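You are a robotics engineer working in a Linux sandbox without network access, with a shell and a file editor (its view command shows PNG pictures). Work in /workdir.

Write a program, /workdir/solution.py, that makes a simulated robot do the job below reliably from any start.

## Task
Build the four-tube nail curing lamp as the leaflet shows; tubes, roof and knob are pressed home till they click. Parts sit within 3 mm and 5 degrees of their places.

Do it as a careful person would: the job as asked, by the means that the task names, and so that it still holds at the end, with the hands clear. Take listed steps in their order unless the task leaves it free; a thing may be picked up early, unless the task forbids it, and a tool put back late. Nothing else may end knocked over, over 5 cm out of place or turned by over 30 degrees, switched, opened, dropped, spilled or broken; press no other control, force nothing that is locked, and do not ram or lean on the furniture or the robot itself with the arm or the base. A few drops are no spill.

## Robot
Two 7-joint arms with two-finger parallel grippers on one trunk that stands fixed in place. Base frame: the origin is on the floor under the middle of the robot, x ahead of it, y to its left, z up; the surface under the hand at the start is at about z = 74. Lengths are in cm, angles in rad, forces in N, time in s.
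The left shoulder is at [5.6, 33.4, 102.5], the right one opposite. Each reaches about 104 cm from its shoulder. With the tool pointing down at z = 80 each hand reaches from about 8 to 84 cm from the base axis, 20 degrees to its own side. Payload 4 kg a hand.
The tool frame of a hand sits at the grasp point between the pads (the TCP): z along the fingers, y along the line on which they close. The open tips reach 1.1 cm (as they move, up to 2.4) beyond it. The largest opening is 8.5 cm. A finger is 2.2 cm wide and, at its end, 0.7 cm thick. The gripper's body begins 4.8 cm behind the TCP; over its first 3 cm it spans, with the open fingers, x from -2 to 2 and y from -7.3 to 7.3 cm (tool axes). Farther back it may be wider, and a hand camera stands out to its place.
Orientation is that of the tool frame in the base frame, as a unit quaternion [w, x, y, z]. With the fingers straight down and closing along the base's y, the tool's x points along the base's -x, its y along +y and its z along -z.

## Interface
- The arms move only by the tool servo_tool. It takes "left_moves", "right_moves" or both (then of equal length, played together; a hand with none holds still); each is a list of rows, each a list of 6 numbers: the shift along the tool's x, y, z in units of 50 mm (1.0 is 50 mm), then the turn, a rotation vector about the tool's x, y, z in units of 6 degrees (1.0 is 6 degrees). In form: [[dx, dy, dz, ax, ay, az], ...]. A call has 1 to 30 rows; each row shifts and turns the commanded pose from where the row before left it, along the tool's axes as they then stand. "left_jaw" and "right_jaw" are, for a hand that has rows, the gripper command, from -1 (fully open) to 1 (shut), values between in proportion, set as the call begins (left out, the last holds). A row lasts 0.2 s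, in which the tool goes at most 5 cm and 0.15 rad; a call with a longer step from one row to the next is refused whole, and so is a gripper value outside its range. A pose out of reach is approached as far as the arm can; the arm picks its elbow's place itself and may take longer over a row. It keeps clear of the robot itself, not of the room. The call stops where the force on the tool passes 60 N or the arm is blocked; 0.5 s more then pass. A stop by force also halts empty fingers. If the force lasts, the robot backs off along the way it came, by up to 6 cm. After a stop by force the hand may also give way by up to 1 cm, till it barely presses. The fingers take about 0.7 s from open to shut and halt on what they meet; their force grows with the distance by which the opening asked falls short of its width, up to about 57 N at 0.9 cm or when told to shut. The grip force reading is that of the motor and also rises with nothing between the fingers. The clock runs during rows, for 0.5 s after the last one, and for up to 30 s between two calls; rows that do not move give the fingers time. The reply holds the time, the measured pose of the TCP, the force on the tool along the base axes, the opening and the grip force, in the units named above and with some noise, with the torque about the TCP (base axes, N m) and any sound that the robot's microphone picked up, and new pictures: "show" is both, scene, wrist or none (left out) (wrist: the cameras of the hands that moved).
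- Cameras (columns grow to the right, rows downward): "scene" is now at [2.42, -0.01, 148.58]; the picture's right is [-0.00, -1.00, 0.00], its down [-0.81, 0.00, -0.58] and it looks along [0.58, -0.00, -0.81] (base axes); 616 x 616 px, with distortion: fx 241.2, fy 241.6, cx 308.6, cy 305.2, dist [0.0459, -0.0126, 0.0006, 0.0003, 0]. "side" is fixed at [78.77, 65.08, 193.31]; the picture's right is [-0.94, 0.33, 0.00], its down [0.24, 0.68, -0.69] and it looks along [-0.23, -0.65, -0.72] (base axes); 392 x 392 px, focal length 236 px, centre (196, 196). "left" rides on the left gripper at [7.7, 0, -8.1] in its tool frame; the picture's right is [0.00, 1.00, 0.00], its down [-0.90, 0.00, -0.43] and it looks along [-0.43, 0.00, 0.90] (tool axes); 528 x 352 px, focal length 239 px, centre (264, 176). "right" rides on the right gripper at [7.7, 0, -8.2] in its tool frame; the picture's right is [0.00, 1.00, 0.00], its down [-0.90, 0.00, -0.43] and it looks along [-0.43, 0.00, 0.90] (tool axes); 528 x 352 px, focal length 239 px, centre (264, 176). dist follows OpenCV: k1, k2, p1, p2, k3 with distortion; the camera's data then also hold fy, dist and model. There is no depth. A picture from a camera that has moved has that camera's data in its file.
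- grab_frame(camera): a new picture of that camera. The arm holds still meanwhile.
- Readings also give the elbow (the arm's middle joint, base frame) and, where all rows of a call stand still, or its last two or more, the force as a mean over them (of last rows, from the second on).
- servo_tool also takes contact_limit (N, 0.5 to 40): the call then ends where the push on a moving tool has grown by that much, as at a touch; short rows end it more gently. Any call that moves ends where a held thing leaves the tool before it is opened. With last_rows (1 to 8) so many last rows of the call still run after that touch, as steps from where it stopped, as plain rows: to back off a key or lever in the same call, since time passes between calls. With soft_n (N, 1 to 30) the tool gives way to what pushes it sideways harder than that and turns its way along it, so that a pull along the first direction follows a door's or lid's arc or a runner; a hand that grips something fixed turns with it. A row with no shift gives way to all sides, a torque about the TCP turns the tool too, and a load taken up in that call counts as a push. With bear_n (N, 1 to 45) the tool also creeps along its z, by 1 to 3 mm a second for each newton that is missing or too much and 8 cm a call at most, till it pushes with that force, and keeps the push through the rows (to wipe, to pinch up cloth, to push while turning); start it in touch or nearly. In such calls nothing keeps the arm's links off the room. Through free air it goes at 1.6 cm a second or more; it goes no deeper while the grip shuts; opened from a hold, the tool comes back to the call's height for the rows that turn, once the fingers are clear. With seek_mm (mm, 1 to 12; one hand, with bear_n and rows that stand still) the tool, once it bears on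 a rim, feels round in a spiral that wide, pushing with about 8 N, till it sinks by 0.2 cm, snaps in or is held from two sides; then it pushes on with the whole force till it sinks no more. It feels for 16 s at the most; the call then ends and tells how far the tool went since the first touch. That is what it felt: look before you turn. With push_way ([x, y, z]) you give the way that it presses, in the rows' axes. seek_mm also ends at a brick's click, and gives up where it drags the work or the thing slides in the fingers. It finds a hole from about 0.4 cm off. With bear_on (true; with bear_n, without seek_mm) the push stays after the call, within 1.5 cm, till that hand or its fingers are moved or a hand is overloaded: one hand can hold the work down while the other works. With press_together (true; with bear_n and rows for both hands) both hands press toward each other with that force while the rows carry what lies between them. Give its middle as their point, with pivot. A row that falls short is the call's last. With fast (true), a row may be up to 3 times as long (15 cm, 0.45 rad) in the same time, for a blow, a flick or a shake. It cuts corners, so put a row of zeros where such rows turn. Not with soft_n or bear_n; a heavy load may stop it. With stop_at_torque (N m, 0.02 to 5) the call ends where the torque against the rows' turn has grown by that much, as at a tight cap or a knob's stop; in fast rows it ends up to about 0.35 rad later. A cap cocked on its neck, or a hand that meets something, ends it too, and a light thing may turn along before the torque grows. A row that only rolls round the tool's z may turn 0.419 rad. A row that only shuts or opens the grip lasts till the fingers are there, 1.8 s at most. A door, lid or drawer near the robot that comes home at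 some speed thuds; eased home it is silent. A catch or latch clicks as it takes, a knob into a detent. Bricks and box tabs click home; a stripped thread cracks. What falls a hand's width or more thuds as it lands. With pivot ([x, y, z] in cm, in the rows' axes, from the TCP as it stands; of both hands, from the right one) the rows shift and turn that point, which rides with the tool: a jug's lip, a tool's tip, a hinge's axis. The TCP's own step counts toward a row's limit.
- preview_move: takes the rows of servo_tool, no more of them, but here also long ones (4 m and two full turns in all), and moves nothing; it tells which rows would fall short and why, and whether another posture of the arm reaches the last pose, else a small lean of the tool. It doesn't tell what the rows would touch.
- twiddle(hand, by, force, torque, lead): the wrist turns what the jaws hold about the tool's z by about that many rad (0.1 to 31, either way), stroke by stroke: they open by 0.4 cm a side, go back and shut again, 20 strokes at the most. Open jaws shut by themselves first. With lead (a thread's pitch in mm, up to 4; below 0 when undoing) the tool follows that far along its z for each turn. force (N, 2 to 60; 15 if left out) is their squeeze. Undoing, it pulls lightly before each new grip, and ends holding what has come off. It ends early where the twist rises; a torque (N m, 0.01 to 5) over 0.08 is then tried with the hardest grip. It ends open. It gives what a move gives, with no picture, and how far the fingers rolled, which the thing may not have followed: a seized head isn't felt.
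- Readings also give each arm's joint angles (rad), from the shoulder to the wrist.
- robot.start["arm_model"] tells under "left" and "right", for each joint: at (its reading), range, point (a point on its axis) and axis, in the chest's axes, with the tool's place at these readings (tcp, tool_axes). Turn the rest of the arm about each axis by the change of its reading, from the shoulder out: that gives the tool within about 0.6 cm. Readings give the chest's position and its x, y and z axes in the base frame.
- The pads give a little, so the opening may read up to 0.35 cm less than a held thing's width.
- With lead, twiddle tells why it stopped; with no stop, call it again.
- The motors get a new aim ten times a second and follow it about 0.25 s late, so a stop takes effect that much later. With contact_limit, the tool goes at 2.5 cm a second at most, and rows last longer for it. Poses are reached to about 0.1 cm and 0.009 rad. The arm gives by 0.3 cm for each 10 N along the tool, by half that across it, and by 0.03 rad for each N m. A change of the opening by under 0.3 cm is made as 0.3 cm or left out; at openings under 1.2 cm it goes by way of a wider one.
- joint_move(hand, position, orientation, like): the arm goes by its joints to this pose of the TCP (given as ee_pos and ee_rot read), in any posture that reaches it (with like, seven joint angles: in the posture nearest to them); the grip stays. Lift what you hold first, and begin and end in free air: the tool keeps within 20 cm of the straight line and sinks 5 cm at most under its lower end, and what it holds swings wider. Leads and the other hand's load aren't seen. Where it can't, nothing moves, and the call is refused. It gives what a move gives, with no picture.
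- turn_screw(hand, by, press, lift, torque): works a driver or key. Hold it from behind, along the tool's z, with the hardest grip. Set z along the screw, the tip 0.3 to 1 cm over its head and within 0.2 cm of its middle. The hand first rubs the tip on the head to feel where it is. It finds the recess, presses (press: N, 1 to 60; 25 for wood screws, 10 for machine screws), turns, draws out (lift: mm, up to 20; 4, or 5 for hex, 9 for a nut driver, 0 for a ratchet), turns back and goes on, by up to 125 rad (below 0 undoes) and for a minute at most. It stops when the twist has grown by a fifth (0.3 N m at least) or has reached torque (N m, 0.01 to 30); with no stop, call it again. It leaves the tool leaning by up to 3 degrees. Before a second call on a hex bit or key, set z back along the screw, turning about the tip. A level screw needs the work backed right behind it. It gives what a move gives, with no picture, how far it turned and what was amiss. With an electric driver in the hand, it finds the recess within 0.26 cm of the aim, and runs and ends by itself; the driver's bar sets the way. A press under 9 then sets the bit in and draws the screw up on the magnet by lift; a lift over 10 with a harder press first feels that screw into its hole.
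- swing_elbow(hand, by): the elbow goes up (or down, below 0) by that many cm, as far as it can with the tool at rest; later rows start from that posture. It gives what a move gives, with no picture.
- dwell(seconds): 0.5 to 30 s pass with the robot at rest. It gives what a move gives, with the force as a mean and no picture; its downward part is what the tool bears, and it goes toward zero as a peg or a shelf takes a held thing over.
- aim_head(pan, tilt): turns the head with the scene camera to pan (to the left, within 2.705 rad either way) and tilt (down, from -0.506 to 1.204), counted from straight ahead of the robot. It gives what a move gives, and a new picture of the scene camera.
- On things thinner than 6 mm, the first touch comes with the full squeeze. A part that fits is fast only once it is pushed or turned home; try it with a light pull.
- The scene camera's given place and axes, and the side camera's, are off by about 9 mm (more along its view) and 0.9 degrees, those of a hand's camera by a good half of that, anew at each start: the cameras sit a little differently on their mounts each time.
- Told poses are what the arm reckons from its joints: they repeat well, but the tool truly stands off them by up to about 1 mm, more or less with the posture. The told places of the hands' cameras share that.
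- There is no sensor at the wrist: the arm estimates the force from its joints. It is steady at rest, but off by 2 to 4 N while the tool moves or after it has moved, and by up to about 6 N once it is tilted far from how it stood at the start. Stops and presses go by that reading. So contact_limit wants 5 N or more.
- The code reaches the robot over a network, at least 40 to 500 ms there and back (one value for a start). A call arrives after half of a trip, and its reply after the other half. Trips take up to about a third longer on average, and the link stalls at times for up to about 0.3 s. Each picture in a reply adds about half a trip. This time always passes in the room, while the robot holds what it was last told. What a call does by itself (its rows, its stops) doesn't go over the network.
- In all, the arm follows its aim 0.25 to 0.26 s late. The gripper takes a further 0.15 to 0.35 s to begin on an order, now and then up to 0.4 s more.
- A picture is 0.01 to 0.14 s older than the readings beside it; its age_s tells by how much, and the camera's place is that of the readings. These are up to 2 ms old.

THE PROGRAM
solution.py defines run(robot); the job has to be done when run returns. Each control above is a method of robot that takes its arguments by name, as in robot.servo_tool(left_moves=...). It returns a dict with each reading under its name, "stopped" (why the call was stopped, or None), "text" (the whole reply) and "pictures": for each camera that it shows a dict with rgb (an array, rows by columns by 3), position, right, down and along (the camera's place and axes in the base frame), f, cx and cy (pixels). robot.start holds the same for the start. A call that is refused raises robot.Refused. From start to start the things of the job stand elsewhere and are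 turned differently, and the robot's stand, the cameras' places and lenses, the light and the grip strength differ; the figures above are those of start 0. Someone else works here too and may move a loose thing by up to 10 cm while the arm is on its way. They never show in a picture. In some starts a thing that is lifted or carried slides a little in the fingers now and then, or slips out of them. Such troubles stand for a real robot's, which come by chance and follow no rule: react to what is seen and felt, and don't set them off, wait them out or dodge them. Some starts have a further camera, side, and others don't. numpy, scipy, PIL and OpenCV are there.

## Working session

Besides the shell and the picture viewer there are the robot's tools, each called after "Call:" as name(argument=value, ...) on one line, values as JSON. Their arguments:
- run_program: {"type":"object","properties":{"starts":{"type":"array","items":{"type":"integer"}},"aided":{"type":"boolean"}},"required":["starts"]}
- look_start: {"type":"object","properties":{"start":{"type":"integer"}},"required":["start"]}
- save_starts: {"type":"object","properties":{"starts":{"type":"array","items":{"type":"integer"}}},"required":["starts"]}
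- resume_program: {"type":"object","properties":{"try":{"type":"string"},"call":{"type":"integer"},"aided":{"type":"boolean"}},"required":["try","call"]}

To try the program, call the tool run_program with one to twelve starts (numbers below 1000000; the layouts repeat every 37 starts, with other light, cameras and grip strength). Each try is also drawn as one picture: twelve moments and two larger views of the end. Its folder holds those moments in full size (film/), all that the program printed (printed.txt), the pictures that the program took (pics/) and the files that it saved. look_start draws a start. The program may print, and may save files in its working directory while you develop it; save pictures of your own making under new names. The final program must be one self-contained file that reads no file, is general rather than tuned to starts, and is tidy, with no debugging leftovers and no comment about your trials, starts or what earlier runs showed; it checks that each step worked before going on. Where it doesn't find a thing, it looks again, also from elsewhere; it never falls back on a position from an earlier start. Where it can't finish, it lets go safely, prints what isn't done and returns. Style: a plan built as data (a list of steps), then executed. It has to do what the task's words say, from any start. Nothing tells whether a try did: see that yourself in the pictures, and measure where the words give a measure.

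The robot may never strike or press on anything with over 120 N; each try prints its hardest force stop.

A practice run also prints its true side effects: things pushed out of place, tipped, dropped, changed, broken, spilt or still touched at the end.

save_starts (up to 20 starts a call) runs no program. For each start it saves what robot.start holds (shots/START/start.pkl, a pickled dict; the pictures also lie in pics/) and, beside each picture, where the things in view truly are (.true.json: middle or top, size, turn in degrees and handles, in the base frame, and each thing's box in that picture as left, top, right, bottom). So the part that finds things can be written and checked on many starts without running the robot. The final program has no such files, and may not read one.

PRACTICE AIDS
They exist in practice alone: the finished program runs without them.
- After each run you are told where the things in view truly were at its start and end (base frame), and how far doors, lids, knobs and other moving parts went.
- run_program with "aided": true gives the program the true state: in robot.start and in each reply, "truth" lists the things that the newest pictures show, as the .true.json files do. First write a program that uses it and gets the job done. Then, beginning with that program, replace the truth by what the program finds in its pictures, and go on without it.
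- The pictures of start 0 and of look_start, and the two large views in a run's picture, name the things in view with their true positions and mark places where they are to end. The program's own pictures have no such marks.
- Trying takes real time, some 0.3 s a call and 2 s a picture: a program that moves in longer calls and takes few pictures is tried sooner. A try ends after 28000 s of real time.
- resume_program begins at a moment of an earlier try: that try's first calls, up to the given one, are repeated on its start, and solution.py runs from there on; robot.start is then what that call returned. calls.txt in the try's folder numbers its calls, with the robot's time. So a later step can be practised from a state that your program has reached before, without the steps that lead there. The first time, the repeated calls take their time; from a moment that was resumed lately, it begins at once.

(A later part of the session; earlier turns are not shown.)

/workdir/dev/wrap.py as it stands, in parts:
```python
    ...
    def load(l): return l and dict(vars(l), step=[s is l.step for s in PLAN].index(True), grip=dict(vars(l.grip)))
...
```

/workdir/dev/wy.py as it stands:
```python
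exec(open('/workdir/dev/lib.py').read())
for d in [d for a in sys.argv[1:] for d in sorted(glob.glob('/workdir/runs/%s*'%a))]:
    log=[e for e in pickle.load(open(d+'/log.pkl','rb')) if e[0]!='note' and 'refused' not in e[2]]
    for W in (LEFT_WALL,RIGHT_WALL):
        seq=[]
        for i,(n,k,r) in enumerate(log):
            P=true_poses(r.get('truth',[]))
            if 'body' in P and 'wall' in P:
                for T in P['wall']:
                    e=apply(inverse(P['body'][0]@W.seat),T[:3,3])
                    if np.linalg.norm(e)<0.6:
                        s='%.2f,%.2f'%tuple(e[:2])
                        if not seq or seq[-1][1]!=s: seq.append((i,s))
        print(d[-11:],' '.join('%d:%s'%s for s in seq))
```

Call:
run_program(starts=[198,202,203,206,207,211], aided=true)

```text
start 198: the program ran to its end; ended at 814 s after 423 calls; force stops 0; side effects: none; picture: runs/039_start198/film.png
truly, at the start (base frame, cm): tube lamp body middle [60.0, -8.0, 79.1], turned -90.0 degrees; mirror pan middle [56.5, -37.7, 76.3], turned -92.0 degrees; mirror side wall middle [71.0, 26.0, 78.6], turned -90.0 degrees; mirror side wall middle [76.0, 26.0, 78.6], turned -90.0 degrees; plug-in lamp tube middle [58.7, 32.0, 75.8], turned -90.0 degrees; plug-in lamp tube middle [58.7, 26.5, 75.8], turned -90.0 degrees; plug-in lamp tube middle [58.7, 21.0, 75.8], turned -90.0 degrees; plug-in lamp tube middle [58.7, 15.5, 75.8], turned -90.0 degrees; lamp roof middle [71.1, -38.2, 76.2], turned -92.0 degrees; timer knob middle [73.5, 12.5, 75.6], turned -90.0 degrees; lamp tube board middle [63.5, 21.5, 75.2], turned -90.0 degrees; lamp cover board middle [63.9, -37.9, 74.7], turned -92.0 degrees
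truly, at the end (base frame, cm): tube lamp body middle [59.8, -8.5, 79.1], turned -91.0 degrees; mirror pan middle [58.0, -8.5, 75.9], turned -91.0 degrees; mirror side wall middle [57.4, 2.7, 78.9], turned 179.0 degrees; mirror side wall middle [56.8, -19.7, 78.9], turned -1.0 degrees; plug-in lamp tube middle [58.4, -0.4, 79.2], turned -91.0 degrees; plug-in lamp tube middle [58.0, -16.6, 79.2], turned -91.0 degrees; plug-in lamp tube middle [58.2, -5.8, 81.2], turned -91.0 degrees; plug-in lamp tube middle [58.1, -11.2, 81.2], turned -91.0 degrees; lamp roof middle [57.7, -8.5, 83.4], turned -91.0 degrees; timer knob middle [67.4, -15.7, 84.0], turned -105.0 degrees; lamp cover board middle [63.9, -37.9, 74.7], turned -92.0 degrees; purple towel middle [63.4, -66.7, 76.2], its own corners [[63.4, -59.2, 74.3], [51.9, -68.8, 74.9], [73.4, -73.3, 74.3], [60.9, -59.5, 79.7]], 29% lying open
press on the timer knob: it has turned in the fingers
press on the timer knob: it was put back
The lamp is built.

start 202: the program ran to its end; ended at 854 s after 400 calls; force stops 0; side effects: none; picture: runs/039_start202/film.png
truly, at the start (base frame, cm): tube lamp body middle [50.0, -3.0, 79.1], turned -90.0 degrees; mirror pan middle [42.4, -34.9, 76.3], turned 85.0 degrees; mirror side wall middle [61.0, 31.0, 78.6], turned -90.0 degrees; mirror side wall middle [66.0, 31.0, 78.6], turned -90.0 degrees; plug-in lamp tube middle [48.7, 37.0, 75.8], turned -90.0 degrees; plug-in lamp tube middle [48.7, 31.5, 75.8], turned -90.0 degrees; plug-in lamp tube middle [48.7, 26.0, 75.8], turned -90.0 degrees; plug-in lamp tube middle [48.7, 20.5, 75.8], turned -90.0 degrees; lamp roof middle [67.6, -35.4, 75.8], turned -171.0 degrees; timer knob middle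 [63.5, 17.5, 75.6], turned -90.0 degrees; lamp tube board middle [53.5, 26.5, 75.2], turned -90.0 degrees; lamp cover board middle [52.5, -33.6, 74.7], turned -86.0 degrees
truly, at the end (base frame, cm): tube lamp body middle [50.2, -3.1, 79.1], turned -92.0 degrees; mirror pan middle [48.5, -3.1, 75.9], turned -92.0 degrees; mirror side wall middle [47.9, 8.2, 78.9], turned 178.0 degrees; mirror side wall middle [47.1, -14.2, 78.9], turned 178.0 degrees; plug-in lamp tube middle [48.7, -0.3, 81.2], turned -92.0 degrees; plug-in lamp tube middle [48.5, -5.7, 81.2], turned -92.0 degrees; lamp roof middle [48.1, -3.0, 83.4], turned -92.0 degrees; timer knob middle [57.8, -10.3, 84.0], turned -108.0 degrees; lamp cover board middle [52.5, -33.6, 74.7], turned -86.0 degrees; purple towel middle [53.4, -61.7, 76.2], its own corners [[53.4, -54.2, 74.3], [41.9, -63.8, 74.9], [63.4, -68.3, 74.3], [50.9, -54.5, 79.7]], 29% lying open; lamp tube board middle [53.5, 26.5, 75.2], turned -90.0 degrees
The lamp is built.

start 203: the program ran to its end; ended at 841 s after 397 calls; force stops 0; side effects: none; picture: runs/039_start203/film.png
truly, at the start (base frame, cm): tube lamp body middle [60.0, 7.0, 79.1], turned -90.0 degrees; mirror pan middle [53.4, -21.2, 76.3], turned -95.0 degrees; mirror side wall middle [71.0, 41.0, 78.6], turned -90.0 degrees; mirror side wall middle [76.0, 41.0, 78.6], turned -90.0 degrees; plug-in lamp tube middle [58.7, 47.0, 75.8], turned -90.0 degrees; plug-in lamp tube middle [58.7, 41.5, 75.8], turned -90.0 degrees; plug-in lamp tube middle [58.7, 36.0, 75.8], turned -90.0 degrees; plug-in lamp tube middle [58.7, 30.5, 75.8], turned -90.0 degrees; lamp roof middle [68.0, -22.6, 76.2], turned -95.0 degrees; timer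 knob middle [73.5, 27.5, 75.6], turned -90.0 degrees; lamp tube board middle [63.5, 36.5, 75.2], turned -90.0 degrees; lamp cover board middle [60.8, -21.9, 74.7], turned -95.0 degrees
truly, at the end (base frame, cm): tube lamp body middle [59.8, 6.8, 79.1], turned -91.0 degrees; mirror pan middle [58.1, 6.7, 75.9], turned -91.0 degrees; mirror side wall middle [57.3, 18.0, 78.9], turned 179.0 degrees; mirror side wall middle [57.1, -4.4, 78.9], turned 179.0 degrees; plug-in lamp tube middle [58.3, 14.9, 79.2], turned -91.0 degrees; plug-in lamp tube middle [58.2, -1.3, 79.2], turned -91.0 degrees; plug-in lamp tube middle [58.3, 9.5, 81.2], turned -91.0 degrees; plug-in lamp tube middle [58.2, 4.1, 81.2], turned -91.0 degrees; lamp roof middle [57.7, 6.8, 83.4], turned -91.0 degrees; timer knob middle [67.6, -0.3, 84.0], turned -105.0 degrees; purple towel middle [63.4, -51.7, 76.2], its own corners [[63.4, -44.2, 74.3], [51.9, -53.8, 74.9], [73.4, -58.3, 74.3], [60.9, -44.5, 79.7]], 29% lying open; lamp tube board middle [63.5, 36.5, 75.2], turned -90.0 degrees; lamp cover board middle [60.8, -21.9, 74.7], turned -95.0 degrees
The lamp is built.

start 206: the program ran to its end; ended at 960 s after 415 calls; force stops 0; side effects: none; picture: runs/039_start206/film.png
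truly, at the start (base frame, cm): tube lamp body middle [55.0, 2.0, 79.1], turned -90.0 degrees; mirror pan middle [50.2, -27.9, 76.3], turned -84.0 degrees; mirror side wall middle [66.0, 36.0, 78.6], turned -90.0 degrees; mirror side wall middle [71.0, 36.0, 78.6], turned -90.0 degrees; plug-in lamp tube middle [53.7, 42.0, 75.8], turned -90.0 degrees; plug-in lamp tube middle [53.7, 36.5, 75.8], turned -90.0 degrees; plug-in lamp tube middle [53.7, 31.0, 75.8], turned -90.0 degrees; plug-in lamp tube middle [53.7, 25.5, 75.8], turned -90.0 degrees; lamp roof middle [64.7, -26.4, 76.2], turned -84.0 degrees; timer knob middle [68.5, 22.5, 75.6], turned -90.0 degrees; lamp tube board middle [58.5, 31.5, 75.2], turned -90.0 degrees; lamp cover board middle [57.6, -27.1, 74.7], turned -84.0 degrees
truly, at the end (base frame, cm): tube lamp body middle [54.9, 1.8, 79.1], turned -91.0 degrees; mirror pan middle [53.2, 1.8, 75.9], turned -91.0 degrees; mirror side wall middle [52.6, 13.0, 78.9], turned 178.0 degrees; mirror side wall middle [51.9, -9.4, 78.9], turned 179.0 degrees; plug-in lamp tube middle [53.5, 9.9, 79.2], turned -91.0 degrees; plug-in lamp tube middle [53.1, -6.3, 79.2], turned -91.0 degrees; plug-in lamp tube middle [53.4, 4.5, 81.2], turned -91.0 degrees; plug-in lamp tube middle [53.2, -0.9, 81.2], turned -91.0 degrees; lamp roof middle [52.8, 1.8, 83.4], turned -91.0 degrees; timer knob middle [62.5, -5.4, 84.0], turned -107.0 degrees; purple towel middle [58.4, -56.7, 76.2], its own corners [[58.4, -49.2, 74.3], [46.9, -58.8, 74.9], [68.4, -63.3, 74.3], [55.9, -49.5, 79.7]], 29% lying open; lamp tube board middle [58.8, 31.5, 75.2], turned -90.0 degrees; lamp cover board middle [57.6, -27.1, 74.7], turned -84.0 degrees
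stand in the left wall: it slipped out of the fingers
The lamp is built.

start 207: the program ran to its end; ended at 936 s after 428 calls; force stops 0; side effects: none; picture: runs/039_start207/film.png
truly, at the start (base frame, cm): tube lamp body middle [50.0, -8.0, 79.1], turned -90.0 degrees; mirror pan middle [39.3, -40.5, 76.3], turned -124.0 degrees; mirror side wall middle [61.0, 26.0, 78.6], turned -90.0 degrees; mirror side wall middle [66.0, 26.0, 78.6], turned -90.0 degrees; plug-in lamp tube middle [48.7, 32.0, 75.8], turned -90.0 degrees; plug-in lamp tube middle [48.7, 26.5, 75.8], turned -90.0 degrees; plug-in lamp tube middle [48.7, 21.0, 75.8], turned -90.0 degrees; plug-in lamp tube middle [48.7, 15.5, 75.8], turned -90.0 degrees; lamp roof middle [58.5, -36.6, 76.2], turned -87.0 degrees; timer knob middle [63.5, 12.5, 75.6], turned -90.0 degrees; lamp cover board middle [51.3, -36.9, 74.7], turned -87.0 degrees; lamp tube board middle [53.5, 21.5, 75.2], turned -90.0 degrees; tube lamp leaflet middle [84.7, -9.7, 87.3], turned -87.0 degrees
truly, at the end (base frame, cm): tube lamp body middle [50.1, -8.5, 79.1], turned -92.0 degrees; mirror pan middle [48.3, -8.4, 75.9], turned -92.0 degrees; mirror side wall middle [47.8, 2.8, 78.9], turned 178.0 degrees; mirror side wall middle [47.1, -19.6, 78.9], turned 178.0 degrees; plug-in lamp tube middle [48.8, -0.3, 79.2], turned -92.0 degrees; plug-in lamp tube middle [48.2, -16.5, 79.2], turned -92.0 degrees; plug-in lamp tube middle [48.6, -5.7, 81.2], turned -92.0 degrees; plug-in lamp tube middle [48.4, -11.1, 81.2], turned -92.0 degrees; lamp roof middle [48.0, -8.4, 83.4], turned -92.0 degrees; timer knob middle [57.6, -15.8, 84.0], turned -105.0 degrees; lamp cover board middle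 [51.3, -36.9, 74.7], turned -87.0 degrees; purple towel middle [53.4, -66.7, 76.2], its own corners [[53.4, -59.2, 74.3], [41.9, -68.8, 74.9], [63.4, -73.3, 74.3], [50.9, -59.5, 79.7]], 29% lying open; lamp tube board middle [53.5, 21.5, 75.2], turned -90.0 degrees
check the walls: a wall had tipped
The lamp is built.

start 211: the program ran to its end; ended at 850 s after 422 calls; force stops 0; side effects: none; picture: runs/039_start211/film.png
truly, at the start (base frame, cm): tube lamp body middle [50.0, -3.0, 79.1], turned -90.0 degrees; mirror pan middle [45.4, -31.1, 76.3], turned -93.0 degrees; mirror side wall middle [61.0, 31.0, 78.6], turned -90.0 degrees; mirror side wall middle [66.0, 31.0, 78.6], turned -90.0 degrees; plug-in lamp tube middle [48.7, 37.0, 75.8], turned -90.0 degrees; plug-in lamp tube middle [48.7, 31.5, 75.8], turned -90.0 degrees; plug-in lamp tube middle [48.7, 26.0, 75.8], turned -90.0 degrees; plug-in lamp tube middle [48.7, 20.5, 75.8], turned -90.0 degrees; lamp roof middle [69.0, -34.2, 75.8], turned 0.0 degrees; timer knob middle [63.5, 17.5, 75.6], turned -90.0 degrees; lamp cover board middle [52.8, -31.5, 74.7], turned -93.0 degrees; lamp tube board middle [53.5, 26.5, 75.2], turned -90.0 degrees
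truly, at the end (base frame, cm): tube lamp body middle [50.0, -3.1, 79.1], turned -91.0 degrees; mirror pan middle [48.3, -3.0, 75.9], turned -91.0 degrees; mirror side wall middle [47.5, 8.1, 78.9], turned 179.0 degrees; plug-in lamp tube middle [48.5, 5.0, 79.2], turned -91.0 degrees; plug-in lamp tube middle [48.3, -11.2, 79.2], turned -91.0 degrees; lamp roof middle [47.9, -3.0, 83.4], turned -91.0 degrees; purple towel middle [53.4, -61.7, 76.2], its own corners [[53.4, -54.2, 74.3], [41.9, -63.8, 74.9], [63.4, -68.3, 74.3], [50.9, -54.5, 79.7]], 29% lying open; lamp cover board middle [52.8, -31.5, 74.7], turned -93.0 degrees; lamp tube board middle [53.5, 26.5, 75.2], turned -90.0 degrees
press on the roof: it slipped out of the fingers
The lamp is built.
```

```bash
cd /workdir; python dev/score.py 039 | grep -v "it sank"; grep -n "knob" runs/039_start198/out.txt | head -24; grep -B8 -A6 TROUBLE runs/039_start206/out.txt;  grep -B8 -A3 TROUBLE runs/039_start207/out.txt
```

```text
039_start198 813s body moved 0.5/1 | p0.10 t0.03 t0.11 t0.10 t0.11 w0.04 w0.21 r0.04 k0.07 lean 0,0 | offers 4 pokes 3 clicks 20,20,28,36,28
      372 712.5 TROUBLE it has turned in the fingers 
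      379 730.3 TROUBLE it was put back 
039_start202 853s body moved 0.2/2 | p0.06 t0.14 t0.08 t0.07 t0.07 w0.09 w0.11 r0.03 k0.12 lean 0,0 | offers 4 pokes 3 clicks 20,28,36,28
039_start203 840s body moved 0.3/1 | p0.13 t0.10 t0.10 t0.03 t0.03 w0.11 w0.11 r0.04 k0.18 lean 0,0 | offers 4 pokes 3 clicks 28,20,20,28,28
039_start206 958s body moved 0.2/1 | p0.03 t0.03 t0.11 t0.03 t0.11 w0.11 w0.21 r0.04 k0.07 lean 0,0 | offers 4 pokes 3 clicks 20,28,28,36,20
      253 561.1 TROUBLE it slipped out of the fingers 
      stop 252 stopped in row 4 (left hand): the held thing left the tool; the commanded pose is now the measured one
039_start207 935s body moved 0.5/2 | p0.11 t0.06 t0.08 t0.07 t0.07 w0.09 w0.01 r0.03 k0.03 lean 0,0 | offers 4 pokes 3 clicks 28,20,20,28,28,28
      326 689.8 TROUBLE a wall had tipped 
039_start211 849s body moved 0.1/1 | p0.07 t0.10 t0.03 t0.10 t0.11 w0.11 w0.05 r0.06 k0.08 lean 0,0 | offers 4 pokes 6 clicks 20,20,28,28
      322 638.6 TROUBLE it slipped out of the fingers 
      stop 321 stopped in row 4 (right hand): the held thing left the tool; the commanded pose is now the measured one
173:352 670.1 ===== press on the timer knob 
174:359 686.9 recognise knob sup 0.65 n45 ERR [ 0.12 -0.02 -0.06] 90.0 tilt 0.0/0
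175:361 689.2 recognise knob sup 0.71 n46 ERR [ 0.06 -0.00 -0.06] 90.0 tilt 0.0/0
176:361 689.2 part knob [ 73.51  12.43  74.74] h-0.0 t0.0 ERR [ 0.07  0.01 -0.06] 90.0 tilt 0.0/0
179:372 712.5   kept knob sup 0.74 n60 ERR [-0.04  0.03 -0.06] 14.9 tilt 0.2/0
180:372 712.5   slid knob sup 0.79 n60 [-0.11  0.00  0.02][-0.00  4.27  0.00] ERR [-0.04  0.05 -0.08] 14.9 tilt 4.3/0
182:372 712.5   relate knob sup 0.78 n60 [ 0.00  0.00  0.04][-0.42  0.24 -0.00] ERR [-0.03  0.05 -0.04] 14.9 tilt 3.8/0
185:382 734.4 recognise knob sup 0.77 n45 ERR [ 0.05  0.09  0.01] 15.2 tilt 0.1/0
186:384 736.8 recognise knob sup 0.79 n45 ERR [ 0.07  0.00  0.01] 15.2 tilt 0.1/0
187:384 736.8 part knob [ 73.51  12.31  74.81] h-74.8 t0.1 ERR [ 0.09  0.01  0.01] 15.2 tilt 0.1/0
190:393 748.9   kept knob sup 0.65 n60 ERR [-0.01 -0.03  0.02] 14.6 tilt 0.1/0
191:393 748.9   slid knob sup 0.75 n61 [-0.04  0.00  0.10][-0.01 -1.19 -0.00] ERR [-0.02 -0.08 -0.09] 14.6 tilt 1.1/0
193:393 748.9   relate knob sup 0.71 n60 [ 0.01  0.01  0.06][-0.53  0.30 -0.00] ERR [-0.02 -0.06 -0.03] 14.6 tilt 1.7/0
194:397 754.8   kept knob sup 0.74 n59 ERR [ 0.01  0.03 -0.01] 14.5 tilt 0.1/2
195:397 754.8   slid knob sup 0.72 n60 [-0.03 -0.00  0.10][-0.00 -1.25 -0.00] ERR [-0.01 -0.00 -0.12] 14.5 tilt 1.2/2
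197:397 754.8   relate knob sup 0.74 n59 [ 0.00  0.00 -0.00][ 0.00 -0.01 -0.00] ERR [ 0.01  0.03 -0.00] 14.5 tilt 0.1/2
226 499.7   relate tube sup 0.84 n181 [ 0.00 -0.04  0.03][ 0.16  0.00  0.01] ERR [ 0.01 -0.04  0.02] 0.2 tilt 3.3/3
231 514.4 brace [ 2.79  5.26  0.90] [ 0.17  0.02 -0.06][ 0.29  0.12  0.10] 
234 518.9 offer [ 0.00  0.00  0.12] [ 0.05 -0.08  0.13] [ -2.63 -13.56   3.50] False 
239 525.6 plugged [ 0.03  0.00  0.09] [ 0.35  2.61  0.10] 
243 531.7 ===== stand in the left wall 
247 550.5 recognise wall sup 0.97 n84 ERR [ 0.01  0.03 -0.07] 0.1 tilt 0.1/0
249 553.8 recognise wall sup 0.85 n66 ERR [ 0.03  0.01 -0.07] 0.1 tilt 0.1/0
249 553.8 part wall [ 66.02  36.02  74.73] h-0.0 t0.1 ERR [ 0.02  0.02 -0.07] -0.0 tilt 0.1/0
253 561.1 TROUBLE it slipped out of the fingers 
265 611.8 recognise wall sup 0.92 n84 ERR [ 0.37  0.03 -0.07] 0.1 tilt 0.1/5
267 614.7 recognise wall sup 0.90 n65 ERR [ 0.37 -0.03 -0.07] 0.1 tilt 0.1/5
267 614.7 part wall [ 66.57  35.98  74.73] h0.1 t0.1 ERR [ 0.37 -0.02 -0.07] 0.1 tilt 0.1/5
277 642.4   kept body sup 0.82 n1143 ERR [-0.06  0.01 -0.01] -0.4
277 642.4   shifted body sup 0.82 n1140 ERR [-0.06  0.01 -0.02] -0.3
277 642.4   kept wall sup 0.77 n214 ERR [-0.00  0.02 -0.07] 0.6 tilt 0.7/0
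309 638.9 inspect wall sup 0.79 n325 [ 0.19  0.08  0.06][ 0.26 -1.13 -0.10] ERR [ 0.15 -0.00  0.07] 0.0 tilt 1.2/0
309 638.9 ===== check the walls 
314 658.7   kept body sup 0.83 n877 ERR [-0.02 -0.18 -0.02] 0.0
314 658.7   shifted body sup 0.83 n879 ERR [-0.01 -0.20 -0.02] -0.1
314 658.7 lean 1.0 0.94 
320 671.9   kept body sup 0.77 n871 ERR [ 0.00 -0.14 -0.02] 0.0
320 671.9   shifted body sup 0.77 n869 ERR [ 0.01 -0.13 -0.02] -0.0
320 671.9 lean 6.0 0.83 
326 689.8 TROUBLE a wall had tipped 
331 698.7   kept body sup 0.79 n1514 ERR [ 0.02 -0.13 -0.06] 0.0
331 698.7   shifted body sup 0.79 n1514 ERR [ 0.02 -0.13 -0.06] 0.0
331 698.7   relate body sup 0.80 n1488 ERR [ 0.04 -0.13 -0.04] 0.0
```

```bash
cd /workdir && python dev/wy.py 038 039 2>&1 | tail -30; cat > /tmp/s.py <<'EOF'
import glob,pickle,os,numpy as np
for d in sorted(glob.glob('/workdir/runs/0[123]*_start*')):
    if not os.path.exists(d+'/log.pkl'): continue
    log=[e for e in pickle.load(open(d+'/log.pkl','rb')) if e[0]!='note' and 'refused' not in e[2]]
    for i,(n,k,r) in enumerate(log):
        if 'left the tool' in str(r.get('stopped')):
            s='left' if 'left hand' in r['stopped'] else 'right'
            print(d.split('/')[-1],i,n,[round(log[j][2][s+'_ee_pos'][2],1) for j in range(i-3,i+1)],[log[j][2][s+'_finger_gap'] for j in range(i-3,i+1)],r.get('heard'))
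EOF
python /tmp/s.py
```

```text
Traceback (most recent call last):
  File "/workdir/dev/wy.py", line 4, in <module>
    for W in (LEFT_WALL,RIGHT_WALL):
              ^^^^^^^^^
NameError: name 'LEFT_WALL' is not defined
034_start99 345 joint_move [82.8, 82.9, 85.8, 85.9] [2.21, 0.4, 0.0, 0.0] None
039_start206 252 servo_tool [85.7, 82.6, 82.7, 85.7] [2.16, 2.16, 0.4, 0.0] None
039_start211 321 servo_tool [81.0, 78.1, 78.1, 81.1] [4.0, 4.0, 1.4, 0.0] None
```

```bash
cd /workdir && sed -i 's/for W in (LEFT_WALL,RIGHT_WALL)/for W in [s for s in PLAN if s.kind=="wall"]/' dev/wy.py && cat dev/wy.py && python dev/wy.py 038 039 2>&1 | tail -30
```

```text
exec(open('/workdir/dev/lib.py').read())
for d in [d for a in sys.argv[1:] for d in sorted(glob.glob('/workdir/runs/%s*'%a))]:
    log=[e for e in pickle.load(open(d+'/log.pkl','rb')) if e[0]!='note' and 'refused' not in e[2]]
    for W in [s for s in PLAN if s.kind=="wall"]:
        seq=[]
        for i,(n,k,r) in enumerate(log):
            P=true_poses(r.get('truth',[]))
            if 'body' in P and 'wall' in P:
                for T in P['wall']:
                    e=apply(inverse(P['body'][0]@W.seat),T[:3,3])
                    if np.linalg.norm(e)<0.6:
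                        s='%.2f,%.2f'%tuple(e[:2])
                        if not seq or seq[-1][1]!=s: seq.append((i,s))
        print(d[-11:],' '.join('%d:%s'%s for s in seq))
38_start194 268:0.09,-0.09 269:-0.02,0.01
38_start194 300:-0.00,-0.01 379:-0.30,-0.02 393:0.10,-0.01
38_start195 262:0.04,0.00 264:-0.06,0.00 265:0.04,0.00 370:0.04,0.10
38_start195 294:0.05,-0.00 296:-0.05,-0.01 297:0.05,-0.00 370:-0.05,-0.01
38_start196 264:-0.05,-0.10 267:0.05,-0.10
38_start196 296:-0.05,0.09 298:0.05,-0.00 341:-0.05,-0.01
38_start198 266:0.05,-0.10 268:-0.05,-0.10 270:0.05,-0.10 342:-0.10,0.00 343:-0.00,0.10
38_start198 298:0.05,0.10 299:-0.05,-0.01 300:0.05,-0.00 342:-0.10,-0.20 343:0.00,-0.20
38_start200 264:0.09,-0.09 375:-0.02,0.01
38_start200 296:0.10,-0.11 297:-0.00,-0.01 298:-0.10,-0.01 299:-0.00,-0.01 376:-0.10,-0.01
38_start201 301:0.04,0.00 302:0.04,0.10 303:0.14,0.11 304:0.04,0.10
38_start201 333:0.05,-0.10
39_start198 267:0.05,-0.10 268:0.04,0.00
39_start198 299:0.05,-0.10 301:-0.05,-0.11 302:0.05,-0.10 399:0.05,-0.20
39_start202 264:-0.01,-0.09
39_start202 296:-0.00,-0.01 297:0.00,-0.11
39_start203 263:-0.05,-0.10 265:0.05,-0.10 266:-0.05,-0.10 267:0.05,-0.10
39_start203 295:0.05,0.10 297:0.05,-0.00 375:0.05,0.10
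39_start206 284:-0.06,0.10 364:0.04,0.10
39_start206 316:-0.05,-0.01 318:-0.05,-0.11 364:0.05,-0.10 392:0.05,-0.20
39_start207 268:-0.01,-0.09 270:-0.11,-0.10 271:-0.01,-0.09 272:0.29,-0.08 323:-0.01,-0.09
39_start207 300:-0.00,-0.01
39_start211 259:0.04,0.00 263:-0.16,0.00 356:0.14,0.01 357:0.04,0.00 364:0.05,-0.10
39_start211 291:0.05,-0.00 293:0.05,0.10 361:0.15,0.10 362:0.05,0.10 364:0.05,-0.00
```

Call:
run_program(starts=[213,214,215,216,217,219,221,222], aided=true)

```text
start 213: the program ran to its end; ended at 829 s after 404 calls; force stops 0; side effects: none; picture: runs/040_start213/film.png
truly, at the start (base frame, cm): tube lamp body middle [56.5, -0.7, 79.1], turned -179.0 degrees; mirror pan middle [51.2, -26.4, 76.3], turned 122.0 degrees; mirror side wall middle [71.0, 36.0, 78.6], turned -90.0 degrees; mirror side wall middle [76.0, 36.0, 78.6], turned -90.0 degrees; plug-in lamp tube middle [58.7, 42.0, 75.8], turned -90.0 degrees; plug-in lamp tube middle [58.7, 36.5, 75.8], turned -90.0 degrees; plug-in lamp tube middle [58.7, 31.0, 75.8], turned -90.0 degrees; plug-in lamp tube middle [58.7, 25.5, 75.8], turned -90.0 degrees; lamp roof middle [70.5, -27.7, 76.2], turned -93.0 degrees; timer knob middle [73.5, 22.5, 75.6], turned -90.0 degrees; lamp tube board middle [63.5, 31.5, 75.2], turned -90.0 degrees; lamp cover board middle [63.3, -27.4, 74.7], turned -93.0 degrees
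truly, at the end (base frame, cm): tube lamp body middle [56.6, -0.6, 79.1], turned 180.0 degrees; mirror pan middle [56.6, 1.1, 75.9], turned 180.0 degrees; mirror side wall middle [67.9, 2.0, 78.9], turned -90.0 degrees; mirror side wall middle [45.5, 2.1, 78.9], turned -90.0 degrees; plug-in lamp tube middle [64.7, 1.0, 79.2], turned 180.0 degrees; plug-in lamp tube middle [48.5, 1.0, 79.2], turned 180.0 degrees; plug-in lamp tube middle [59.3, 1.0, 81.2], turned 180.0 degrees; plug-in lamp tube middle [53.9, 1.0, 81.2], turned 180.0 degrees; lamp roof middle [56.6, 1.5, 83.4], turned 0.0 degrees; timer knob middle [49.6, -8.4, 84.0], turned -134.0 degrees; purple towel middle [63.4, -56.7, 76.2], its own corners [[63.4, -49.2, 74.3], [51.9, -58.8, 74.9], [73.4, -63.3, 74.3], [60.9, -49.5, 79.7]], 29% lying open; lamp tube board middle [63.5, 31.5, 75.2], turned -90.0 degrees; lamp cover board middle [63.3, -27.4, 74.7], turned -93.0 degrees
The lamp is built.

start 214: the program ran to its end; ended at 992 s after 456 calls; force stops 0; side effects: none; picture: runs/040_start214/film.png
truly, at the start (base frame, cm): tube lamp body middle [60.0, -3.0, 79.1], turned -90.0 degrees; mirror pan middle [50.4, -33.7, 76.3], turned 77.0 degrees; mirror side wall middle [71.0, 31.0, 78.6], turned -90.0 degrees; mirror side wall middle [76.0, 31.0, 78.6], turned -90.0 degrees; plug-in lamp tube middle [58.7, 37.0, 75.8], turned -90.0 degrees; plug-in lamp tube middle [58.7, 31.5, 75.8], turned -90.0 degrees; plug-in lamp tube middle [58.7, 26.0, 75.8], turned -90.0 degrees; plug-in lamp tube middle [58.7, 20.5, 75.8], turned -90.0 degrees; lamp roof middle [68.1, -31.6, 76.2], turned -88.0 degrees; timer knob middle [73.5, 17.5, 75.6], turned -90.0 degrees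; lamp tube board middle [63.5, 26.5, 75.2], turned -90.0 degrees; lamp cover board middle [60.9, -31.9, 74.7], turned -88.0 degrees
truly, at the end (base frame, cm): tube lamp body middle [60.0, -3.5, 79.1], turned -91.0 degrees; mirror pan middle [58.3, -3.3, 75.9], turned -91.0 degrees; mirror side wall middle [57.6, 7.8, 78.9], turned 179.0 degrees; mirror side wall middle [57.0, -14.6, 78.9], turned 179.0 degrees; plug-in lamp tube middle [58.6, 4.7, 79.2], turned -91.0 degrees; plug-in lamp tube middle [58.2, -11.5, 79.2], turned -91.0 degrees; plug-in lamp tube middle [58.4, -0.7, 81.2], turned -91.0 degrees; plug-in lamp tube middle [58.3, -6.1, 81.2], turned -91.0 degrees; lamp roof middle [57.9, -3.4, 83.4], turned -91.0 degrees; timer knob middle [67.6, -10.7, 84.0], turned -93.0 degrees; lamp cover board middle [60.9, -31.9, 74.7], turned -88.0 degrees; purple towel middle [63.5, -61.8, 76.2], its own corners [[63.4, -54.1, 74.3], [51.8, -63.8, 74.9], [73.4, -68.3, 74.3], [61.0, -54.6, 79.7]], 29% lying open; lamp tube board middle [63.5, 26.5, 75.2], turned -90.0 degrees
lay in the mirror pan: it does not come down on the floor
lay in the mirror pan: it slipped out of the fingers
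The lamp is built.

start 215: the program ran to its end; ended at 896 s after 398 calls; force stops 0; side effects: none; picture: runs/040_start215/film.png
truly, at the start (base frame, cm): tube lamp body middle [50.0, -13.0, 79.1], turned -90.0 degrees; mirror pan middle [36.5, -49.9, 76.0], turned 85.0 degrees; mirror side wall middle [60.9, 20.4, 78.6], turned -90.0 degrees; mirror side wall middle [65.9, 20.4, 78.6], turned -90.0 degrees; plug-in lamp tube middle [48.6, 26.5, 75.8], turned -90.0 degrees; plug-in lamp tube middle [48.6, 21.0, 75.8], turned -90.0 degrees; plug-in lamp tube middle [48.6, 15.5, 75.8], turned -90.0 degrees; plug-in lamp tube middle [48.6, 10.0, 75.8], turned -90.0 degrees; lamp roof middle [57.9, -43.1, 76.2], turned -86.0 degrees; timer knob middle [63.3, 6.9, 75.6], turned -90.0 degrees; lamp cover board middle [50.7, -43.6, 74.7], turned -86.0 degrees; lamp tube board middle [53.3, 16.0, 75.2], turned -90.0 degrees
truly, at the end (base frame, cm): tube lamp body middle [50.3, -13.8, 79.1], turned -92.0 degrees; mirror pan middle [48.6, -13.7, 75.9], turned -92.0 degrees; mirror side wall middle [48.1, -2.6, 78.9], turned 178.0 degrees; mirror side wall middle [47.3, -24.9, 78.9], turned 178.0 degrees; plug-in lamp tube middle [49.0, -5.7, 79.2], turned -92.0 degrees; plug-in lamp tube middle [48.4, -21.9, 79.2], turned -92.0 degrees; plug-in lamp tube middle [48.8, -11.1, 81.2], turned -92.0 degrees; plug-in lamp tube middle [48.6, -16.5, 81.2], turned -92.0 degrees; lamp roof middle [48.2, -13.7, 83.4], turned -92.0 degrees; timer knob middle [57.8, -21.1, 84.0], turned -105.0 degrees; lamp cover board middle [50.7, -43.6, 74.7], turned -86.0 degrees; purple towel middle [53.4, -71.7, 76.2], its own corners [[53.4, -64.2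, 74.3], [41.9, -73.8, 74.9], [63.4, -78.3, 74.3], [50.9, -64.5, 79.7]], 29% lying open; lamp tube board middle [53.3, 16.0, 75.2], turned -90.0 degrees
The lamp is built.

start 216: the program ran to its end; ended at 1061 s after 437 calls; force stops 0; side effects: none; picture: runs/040_start216/film.png
truly, at the start (base frame, cm): tube lamp body middle [49.1, -9.6, 79.1], turned 86.0 degrees; mirror pan middle [48.0, -35.4, 76.3], turned 87.0 degrees; mirror side wall middle [66.0, 26.0, 78.6], turned -90.0 degrees; mirror side wall middle [71.0, 26.0, 78.6], turned -90.0 degrees; plug-in lamp tube middle [53.7, 32.0, 75.8], turned -90.0 degrees; plug-in lamp tube middle [53.7, 26.5, 75.8], turned -90.0 degrees; plug-in lamp tube middle [53.7, 21.0, 75.8], turned -90.0 degrees; plug-in lamp tube middle [53.7, 15.5, 75.8], turned -90.0 degrees; lamp roof middle [65.7, -37.5, 76.2], turned -90.0 degrees; timer knob middle [68.5, 12.5, 75.6], turned -90.0 degrees; lamp tube board middle [58.5, 21.5, 75.2], turned -90.0 degrees; lamp cover board middle [58.5, -37.5, 74.7], turned -90.0 degrees; tube lamp leaflet middle [89.6, -11.6, 87.3], turned -84.0 degrees
truly, at the end (base frame, cm): tube lamp body middle [48.6, -8.8, 79.1], turned 88.0 degrees; mirror pan middle [50.3, -9.0, 75.9], turned 88.0 degrees; mirror side wall middle [51.6, 2.3, 78.9], turned 178.0 degrees; mirror side wall middle [50.9, -20.1, 78.9], turned 178.0 degrees; plug-in lamp tube middle [50.1, -11.6, 81.2], turned 88.0 degrees; plug-in lamp tube middle [50.3, -6.2, 81.2], turned 88.0 degrees; plug-in lamp tube middle [49.9, -17.0, 79.2], turned 88.0 degrees; lamp roof middle [50.7, -8.9, 83.4], turned -92.0 degrees; timer knob middle [41.0, -1.6, 84.0], turned -120.0 degrees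; lamp cover board middle [58.5, -37.5, 74.7], turned -90.0 degrees; purple towel middle [58.4, -66.7, 76.2], its own corners [[58.4, -59.2, 74.3], [46.9, -68.8, 74.9], [68.4, -73.3, 74.3], [55.9, -59.5, 79.7]], 29% lying open; lamp tube board middle [58.5, 21.5, 75.2], turned -90.0 degrees
press on the roof: it slipped out of the fingers
press on the roof: it is not where it was seen
The lamp is built.

start 217: the program ran to its end; ended at 1201 s after 591 calls; force stops 0; side effects: ul wall0 on the floor; picture: runs/040_start217/film.png
truly, at the start (base frame, cm): tube lamp body middle [60.0, -8.0, 79.1], turned -90.0 degrees; mirror pan middle [55.7, -38.9, 76.3], turned -87.0 degrees; mirror side wall middle [71.0, 26.0, 78.6], turned -90.0 degrees; mirror side wall middle [76.0, 26.0, 78.6], turned -90.0 degrees; plug-in lamp tube middle [58.7, 32.0, 75.8], turned -90.0 degrees; plug-in lamp tube middle [58.7, 26.5, 75.8], turned -90.0 degrees; plug-in lamp tube middle [58.7, 21.0, 75.8], turned -90.0 degrees; plug-in lamp tube middle [58.7, 15.5, 75.8], turned -90.0 degrees; lamp roof middle [70.3, -38.2, 76.2], turned -87.0 degrees; timer knob middle [73.5, 12.5, 75.6], turned -90.0 degrees; lamp cover board middle [63.1, -38.5, 74.7], turned -87.0 degrees; lamp tube board middle [63.5, 21.5, 75.2], turned -90.0 degrees
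truly, at the end (base frame, cm): tube lamp body middle [59.3, -9.3, 79.1], turned -89.0 degrees; mirror pan middle [57.5, -9.3, 75.9], turned -88.0 degrees; mirror side wall middle [28.1, 46.0, 0.2], turned -122.0 degrees; mirror side wall middle [57.0, -20.6, 78.9], turned 1.0 degrees; plug-in lamp tube middle [57.6, -1.2, 79.2], turned -89.0 degrees; plug-in lamp tube middle [58.0, -17.4, 79.2], turned -89.0 degrees; plug-in lamp tube middle [57.7, -6.6, 81.2], turned -89.0 degrees; plug-in lamp tube middle [57.8, -12.0, 81.2], turned -89.0 degrees; lamp roof middle [57.2, -9.4, 83.4], turned -88.0 degrees; timer knob middle [67.3, -16.1, 84.0], turned -103.0 degrees; lamp cover board middle [63.1, -38.5, 74.7], turned -87.0 degrees; purple towel middle [63.4, -66.7, 76.2], its own corners [[63.4, -59.2, 74.3], [51.9, -68.8, 74.9], [73.4, -73.3, 74.3], [60.9, -59.5, 79.7]], 29% lying open
press on the roof: it did not click
check the walls under the roof: a wall had tipped
check the walls under the roof: a wall had tipped
check the walls under the roof: a wall had tipped
check the walls under the roof: a wall had tipped
check the walls under the roof: a wall had tipped
check the walls under the roof: a wall had tipped
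check the walls under the roof: a wall had tipped
check the walls under the roof: a wall had tipped
check the walls under the roof: a wall had tipped
Not done: check the walls under the roof

start 219: the program ran to its end; ended at 1101 s after 501 calls; force stops 0; side effects: none; picture: runs/040_start219/film.png
truly, at the start (base frame, cm): tube lamp body middle [55.0, 2.0, 79.1], turned -90.0 degrees; mirror pan middle [42.8, -28.5, 76.3], turned -119.0 degrees; mirror side wall middle [66.4, 35.4, 78.6], turned -90.0 degrees; mirror side wall middle [71.4, 35.4, 78.6], turned -90.0 degrees; plug-in lamp tube middle [54.2, 41.5, 75.8], turned -90.0 degrees; plug-in lamp tube middle [54.1, 36.0, 75.8], turned -90.0 degrees; plug-in lamp tube middle [54.1, 30.5, 75.8], turned -90.0 degrees; plug-in lamp tube middle [54.0, 25.0, 75.8], turned -90.0 degrees; lamp roof middle [63.1, -28.9, 76.2], turned -98.0 degrees; timer knob middle [68.8, 21.9, 75.6], turned -90.0 degrees; lamp cover board middle [56.0, -27.9, 74.7], turned -98.0 degrees; lamp tube board middle [58.8, 30.9, 75.2], turned -90.0 degrees
truly, at the end (base frame, cm): tube lamp body middle [54.7, 1.8, 79.1], turned -91.0 degrees; mirror pan middle [53.0, 1.8, 75.9], turned -91.0 degrees; mirror side wall middle [52.4, 13.0, 78.9], turned 179.0 degrees; mirror side wall middle [51.8, -9.4, 78.9], turned 179.0 degrees; plug-in lamp tube middle [53.3, 9.9, 79.2], turned -91.0 degrees; plug-in lamp tube middle [52.9, -6.3, 79.2], turned -91.0 degrees; plug-in lamp tube middle [53.2, 4.5, 81.2], turned -91.0 degrees; plug-in lamp tube middle [53.1, -0.9, 81.2], turned -91.0 degrees; lamp roof middle [52.6, 1.8, 83.4], turned -92.0 degrees; timer knob middle [62.3, -5.4, 84.0],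 turned -107.0 degrees; purple towel middle [58.4, -56.7, 76.2], its own corners [[58.4, -49.2, 74.3], [46.9, -58.8, 74.9], [68.4, -63.3, 74.3], [55.9, -49.5, 79.7]], 29% lying open; lamp cover board middle [56.0, -27.9, 74.7], turned -98.0 degrees; lamp tube board middle [58.8, 31.0, 75.2], turned -90.0 degrees
check the walls: a wall had tipped
check the walls: a wall had tipped
check the walls: a wall had tipped
check the walls: a wall had tipped
The lamp is built.

start 221: the program ran to its end; ended at 1121 s after 484 calls; force stops 0; side effects: none; picture: runs/040_start221/film.png
truly, at the start (base frame, cm): tube lamp body middle [56.3, -4.0, 79.1], turned 177.0 degrees; mirror pan middle [42.5, -29.8, 76.3], turned 92.0 degrees; mirror side wall middle [60.3, 30.1, 78.6], turned -85.0 degrees; mirror side wall middle [65.3, 30.5, 78.6], turned -85.0 degrees; plug-in lamp tube middle [47.6, 35.1, 75.8], turned -85.0 degrees; plug-in lamp tube middle [48.1, 29.7, 75.8], turned -85.0 degrees; plug-in lamp tube middle [48.5, 24.2, 75.8], turned -85.0 degrees; plug-in lamp tube middle [48.9, 18.7, 75.8], turned -85.0 degrees; lamp roof middle [66.8, -35.6, 75.8], turned -171.0 degrees; timer knob middle [63.9, 16.9, 75.6], turned -85.0 degrees; lamp tube board middle [53.2, 25.1, 75.2], turned -85.0 degrees; lamp cover board middle [52.8, -31.2, 74.7], turned -92.0 degrees
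truly, at the end (base frame, cm): tube lamp body middle [56.5, -4.1, 79.1], turned 177.0 degrees; mirror pan middle [56.6, -2.4, 75.9], turned 177.0 degrees; mirror side wall middle [45.5, -0.9, 78.9], turned -93.0 degrees; mirror side wall middle [67.8, -2.1, 78.9], turned -93.0 degrees; plug-in lamp tube middle [64.7, -2.9, 79.2], turned 177.0 degrees; plug-in lamp tube middle [48.5, -2.0, 79.2], turned 177.0 degrees; plug-in lamp tube middle [59.3, -2.6, 81.2], turned 177.0 degrees; plug-in lamp tube middle [53.9, -2.3, 81.2], turned 177.0 degrees; lamp roof middle [56.6, -2.0, 83.4], turned 177.0 degrees; timer knob middle [63.1, 25.4, 75.6], turned -87.0 degrees; purple towel middle [53.4, -61.7, 76.2], its own corners [[53.4, -54.2, 74.3], [41.9, -63.8, 74.9], [63.4, -68.3, 74.3], [50.9, -54.5, 79.7]], 29% lying open; lamp cover board middle [52.8, -31.2, 74.7], turned -92.0 degrees; lamp tube board middle [53.2, 25.1, 75.2], turned -85.0 degrees
press on the timer knob: it is not where it was seen
press on the timer knob: it is not where it was seen
press on the timer knob: the left hand did not get there (stopped in row 4 (left hand): the force on the tool changed by as much as was asked; the commanded pose now lies on the row's line, as far along as the tool got)
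press on the timer knob: the left hand did not get there (stopped in row 4 (left hand): the force on the tool changed by as much as was asked; the commanded pose now lies on the row's line, as far along as the tool got)
press on the timer knob: it is not where it was seen
press on the timer knob: it is not where it was seen
press on the timer knob: it is not where it was seen
press on the timer knob: it is not where it was seen
press on the timer knob: the left hand did not get there (stopped in row 4 (left hand): the force on the tool changed by as much as was asked; the commanded pose now lies on the row's line, as far along as the tool got)
Not done: press on the timer knob; check the walls under the roof

start 222: the program ran to its end; ended at 811 s after 402 calls; force stops 0; side effects: none; picture: runs/040_start222/film.png
truly, at the start (base frame, cm): tube lamp body middle [46.7, 0.3, 79.1], turned 93.0 degrees; mirror pan middle [47.3, -32.5, 76.2], turned -25.0 degrees; mirror side wall middle [66.4, 35.2, 78.6], turned -91.0 degrees; mirror side wall middle [71.4, 35.2, 78.6], turned -91.0 degrees; plug-in lamp tube middle [54.2, 41.3, 75.8], turned -91.0 degrees; plug-in lamp tube middle [54.1, 35.8, 75.8], turned -91.0 degrees; plug-in lamp tube middle [54.1, 30.3, 75.8], turned -91.0 degrees; plug-in lamp tube middle [54.0, 24.8, 75.8], turned -91.0 degrees; lamp roof middle [73.5, -30.6, 75.8], turned -1.0 degrees; timer knob middle [68.8, 21.7, 75.6], turned -91.0 degrees; lamp cover board middle [57.1, -28.2, 74.7], turned -88.0 degrees; lamp tube board middle [58.8, 30.8, 75.2], turned -91.0 degrees
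truly, at the end (base frame, cm): tube lamp body middle [45.8, 1.0, 79.1], turned 95.0 degrees; mirror pan middle [47.6, 1.1, 75.9], turned 95.0 degrees; mirror side wall middle [49.5, -9.9, 78.9], turned -175.0 degrees; mirror side wall middle [47.4, 12.4, 78.9], turned -175.0 degrees; plug-in lamp tube middle [48.2, -6.9, 79.2], turned 95.0 degrees; plug-in lamp tube middle [47.7, -1.5, 81.2], turned 95.0 degrees; plug-in lamp tube middle [47.2, 3.9, 81.2], turned 95.0 degrees; lamp roof middle [47.9, 1.2, 83.4], turned 95.0 degrees; timer knob middle [37.4, 7.3, 84.0], turned -130.0 degrees; purple towel middle [58.4, -56.7, 76.2], its own corners [[58.4, -49.2, 74.3], [46.9, -58.8, 74.9], [68.4, -63.3, 74.3], [55.9, -49.5, 79.7]], 29% lying open; lamp tube board middle [58.8, 30.8, 75.2], turned -91.0 degrees; lamp cover board middle [57.1, -28.2, 74.7], turned -88.0 degrees
The lamp is built.
```

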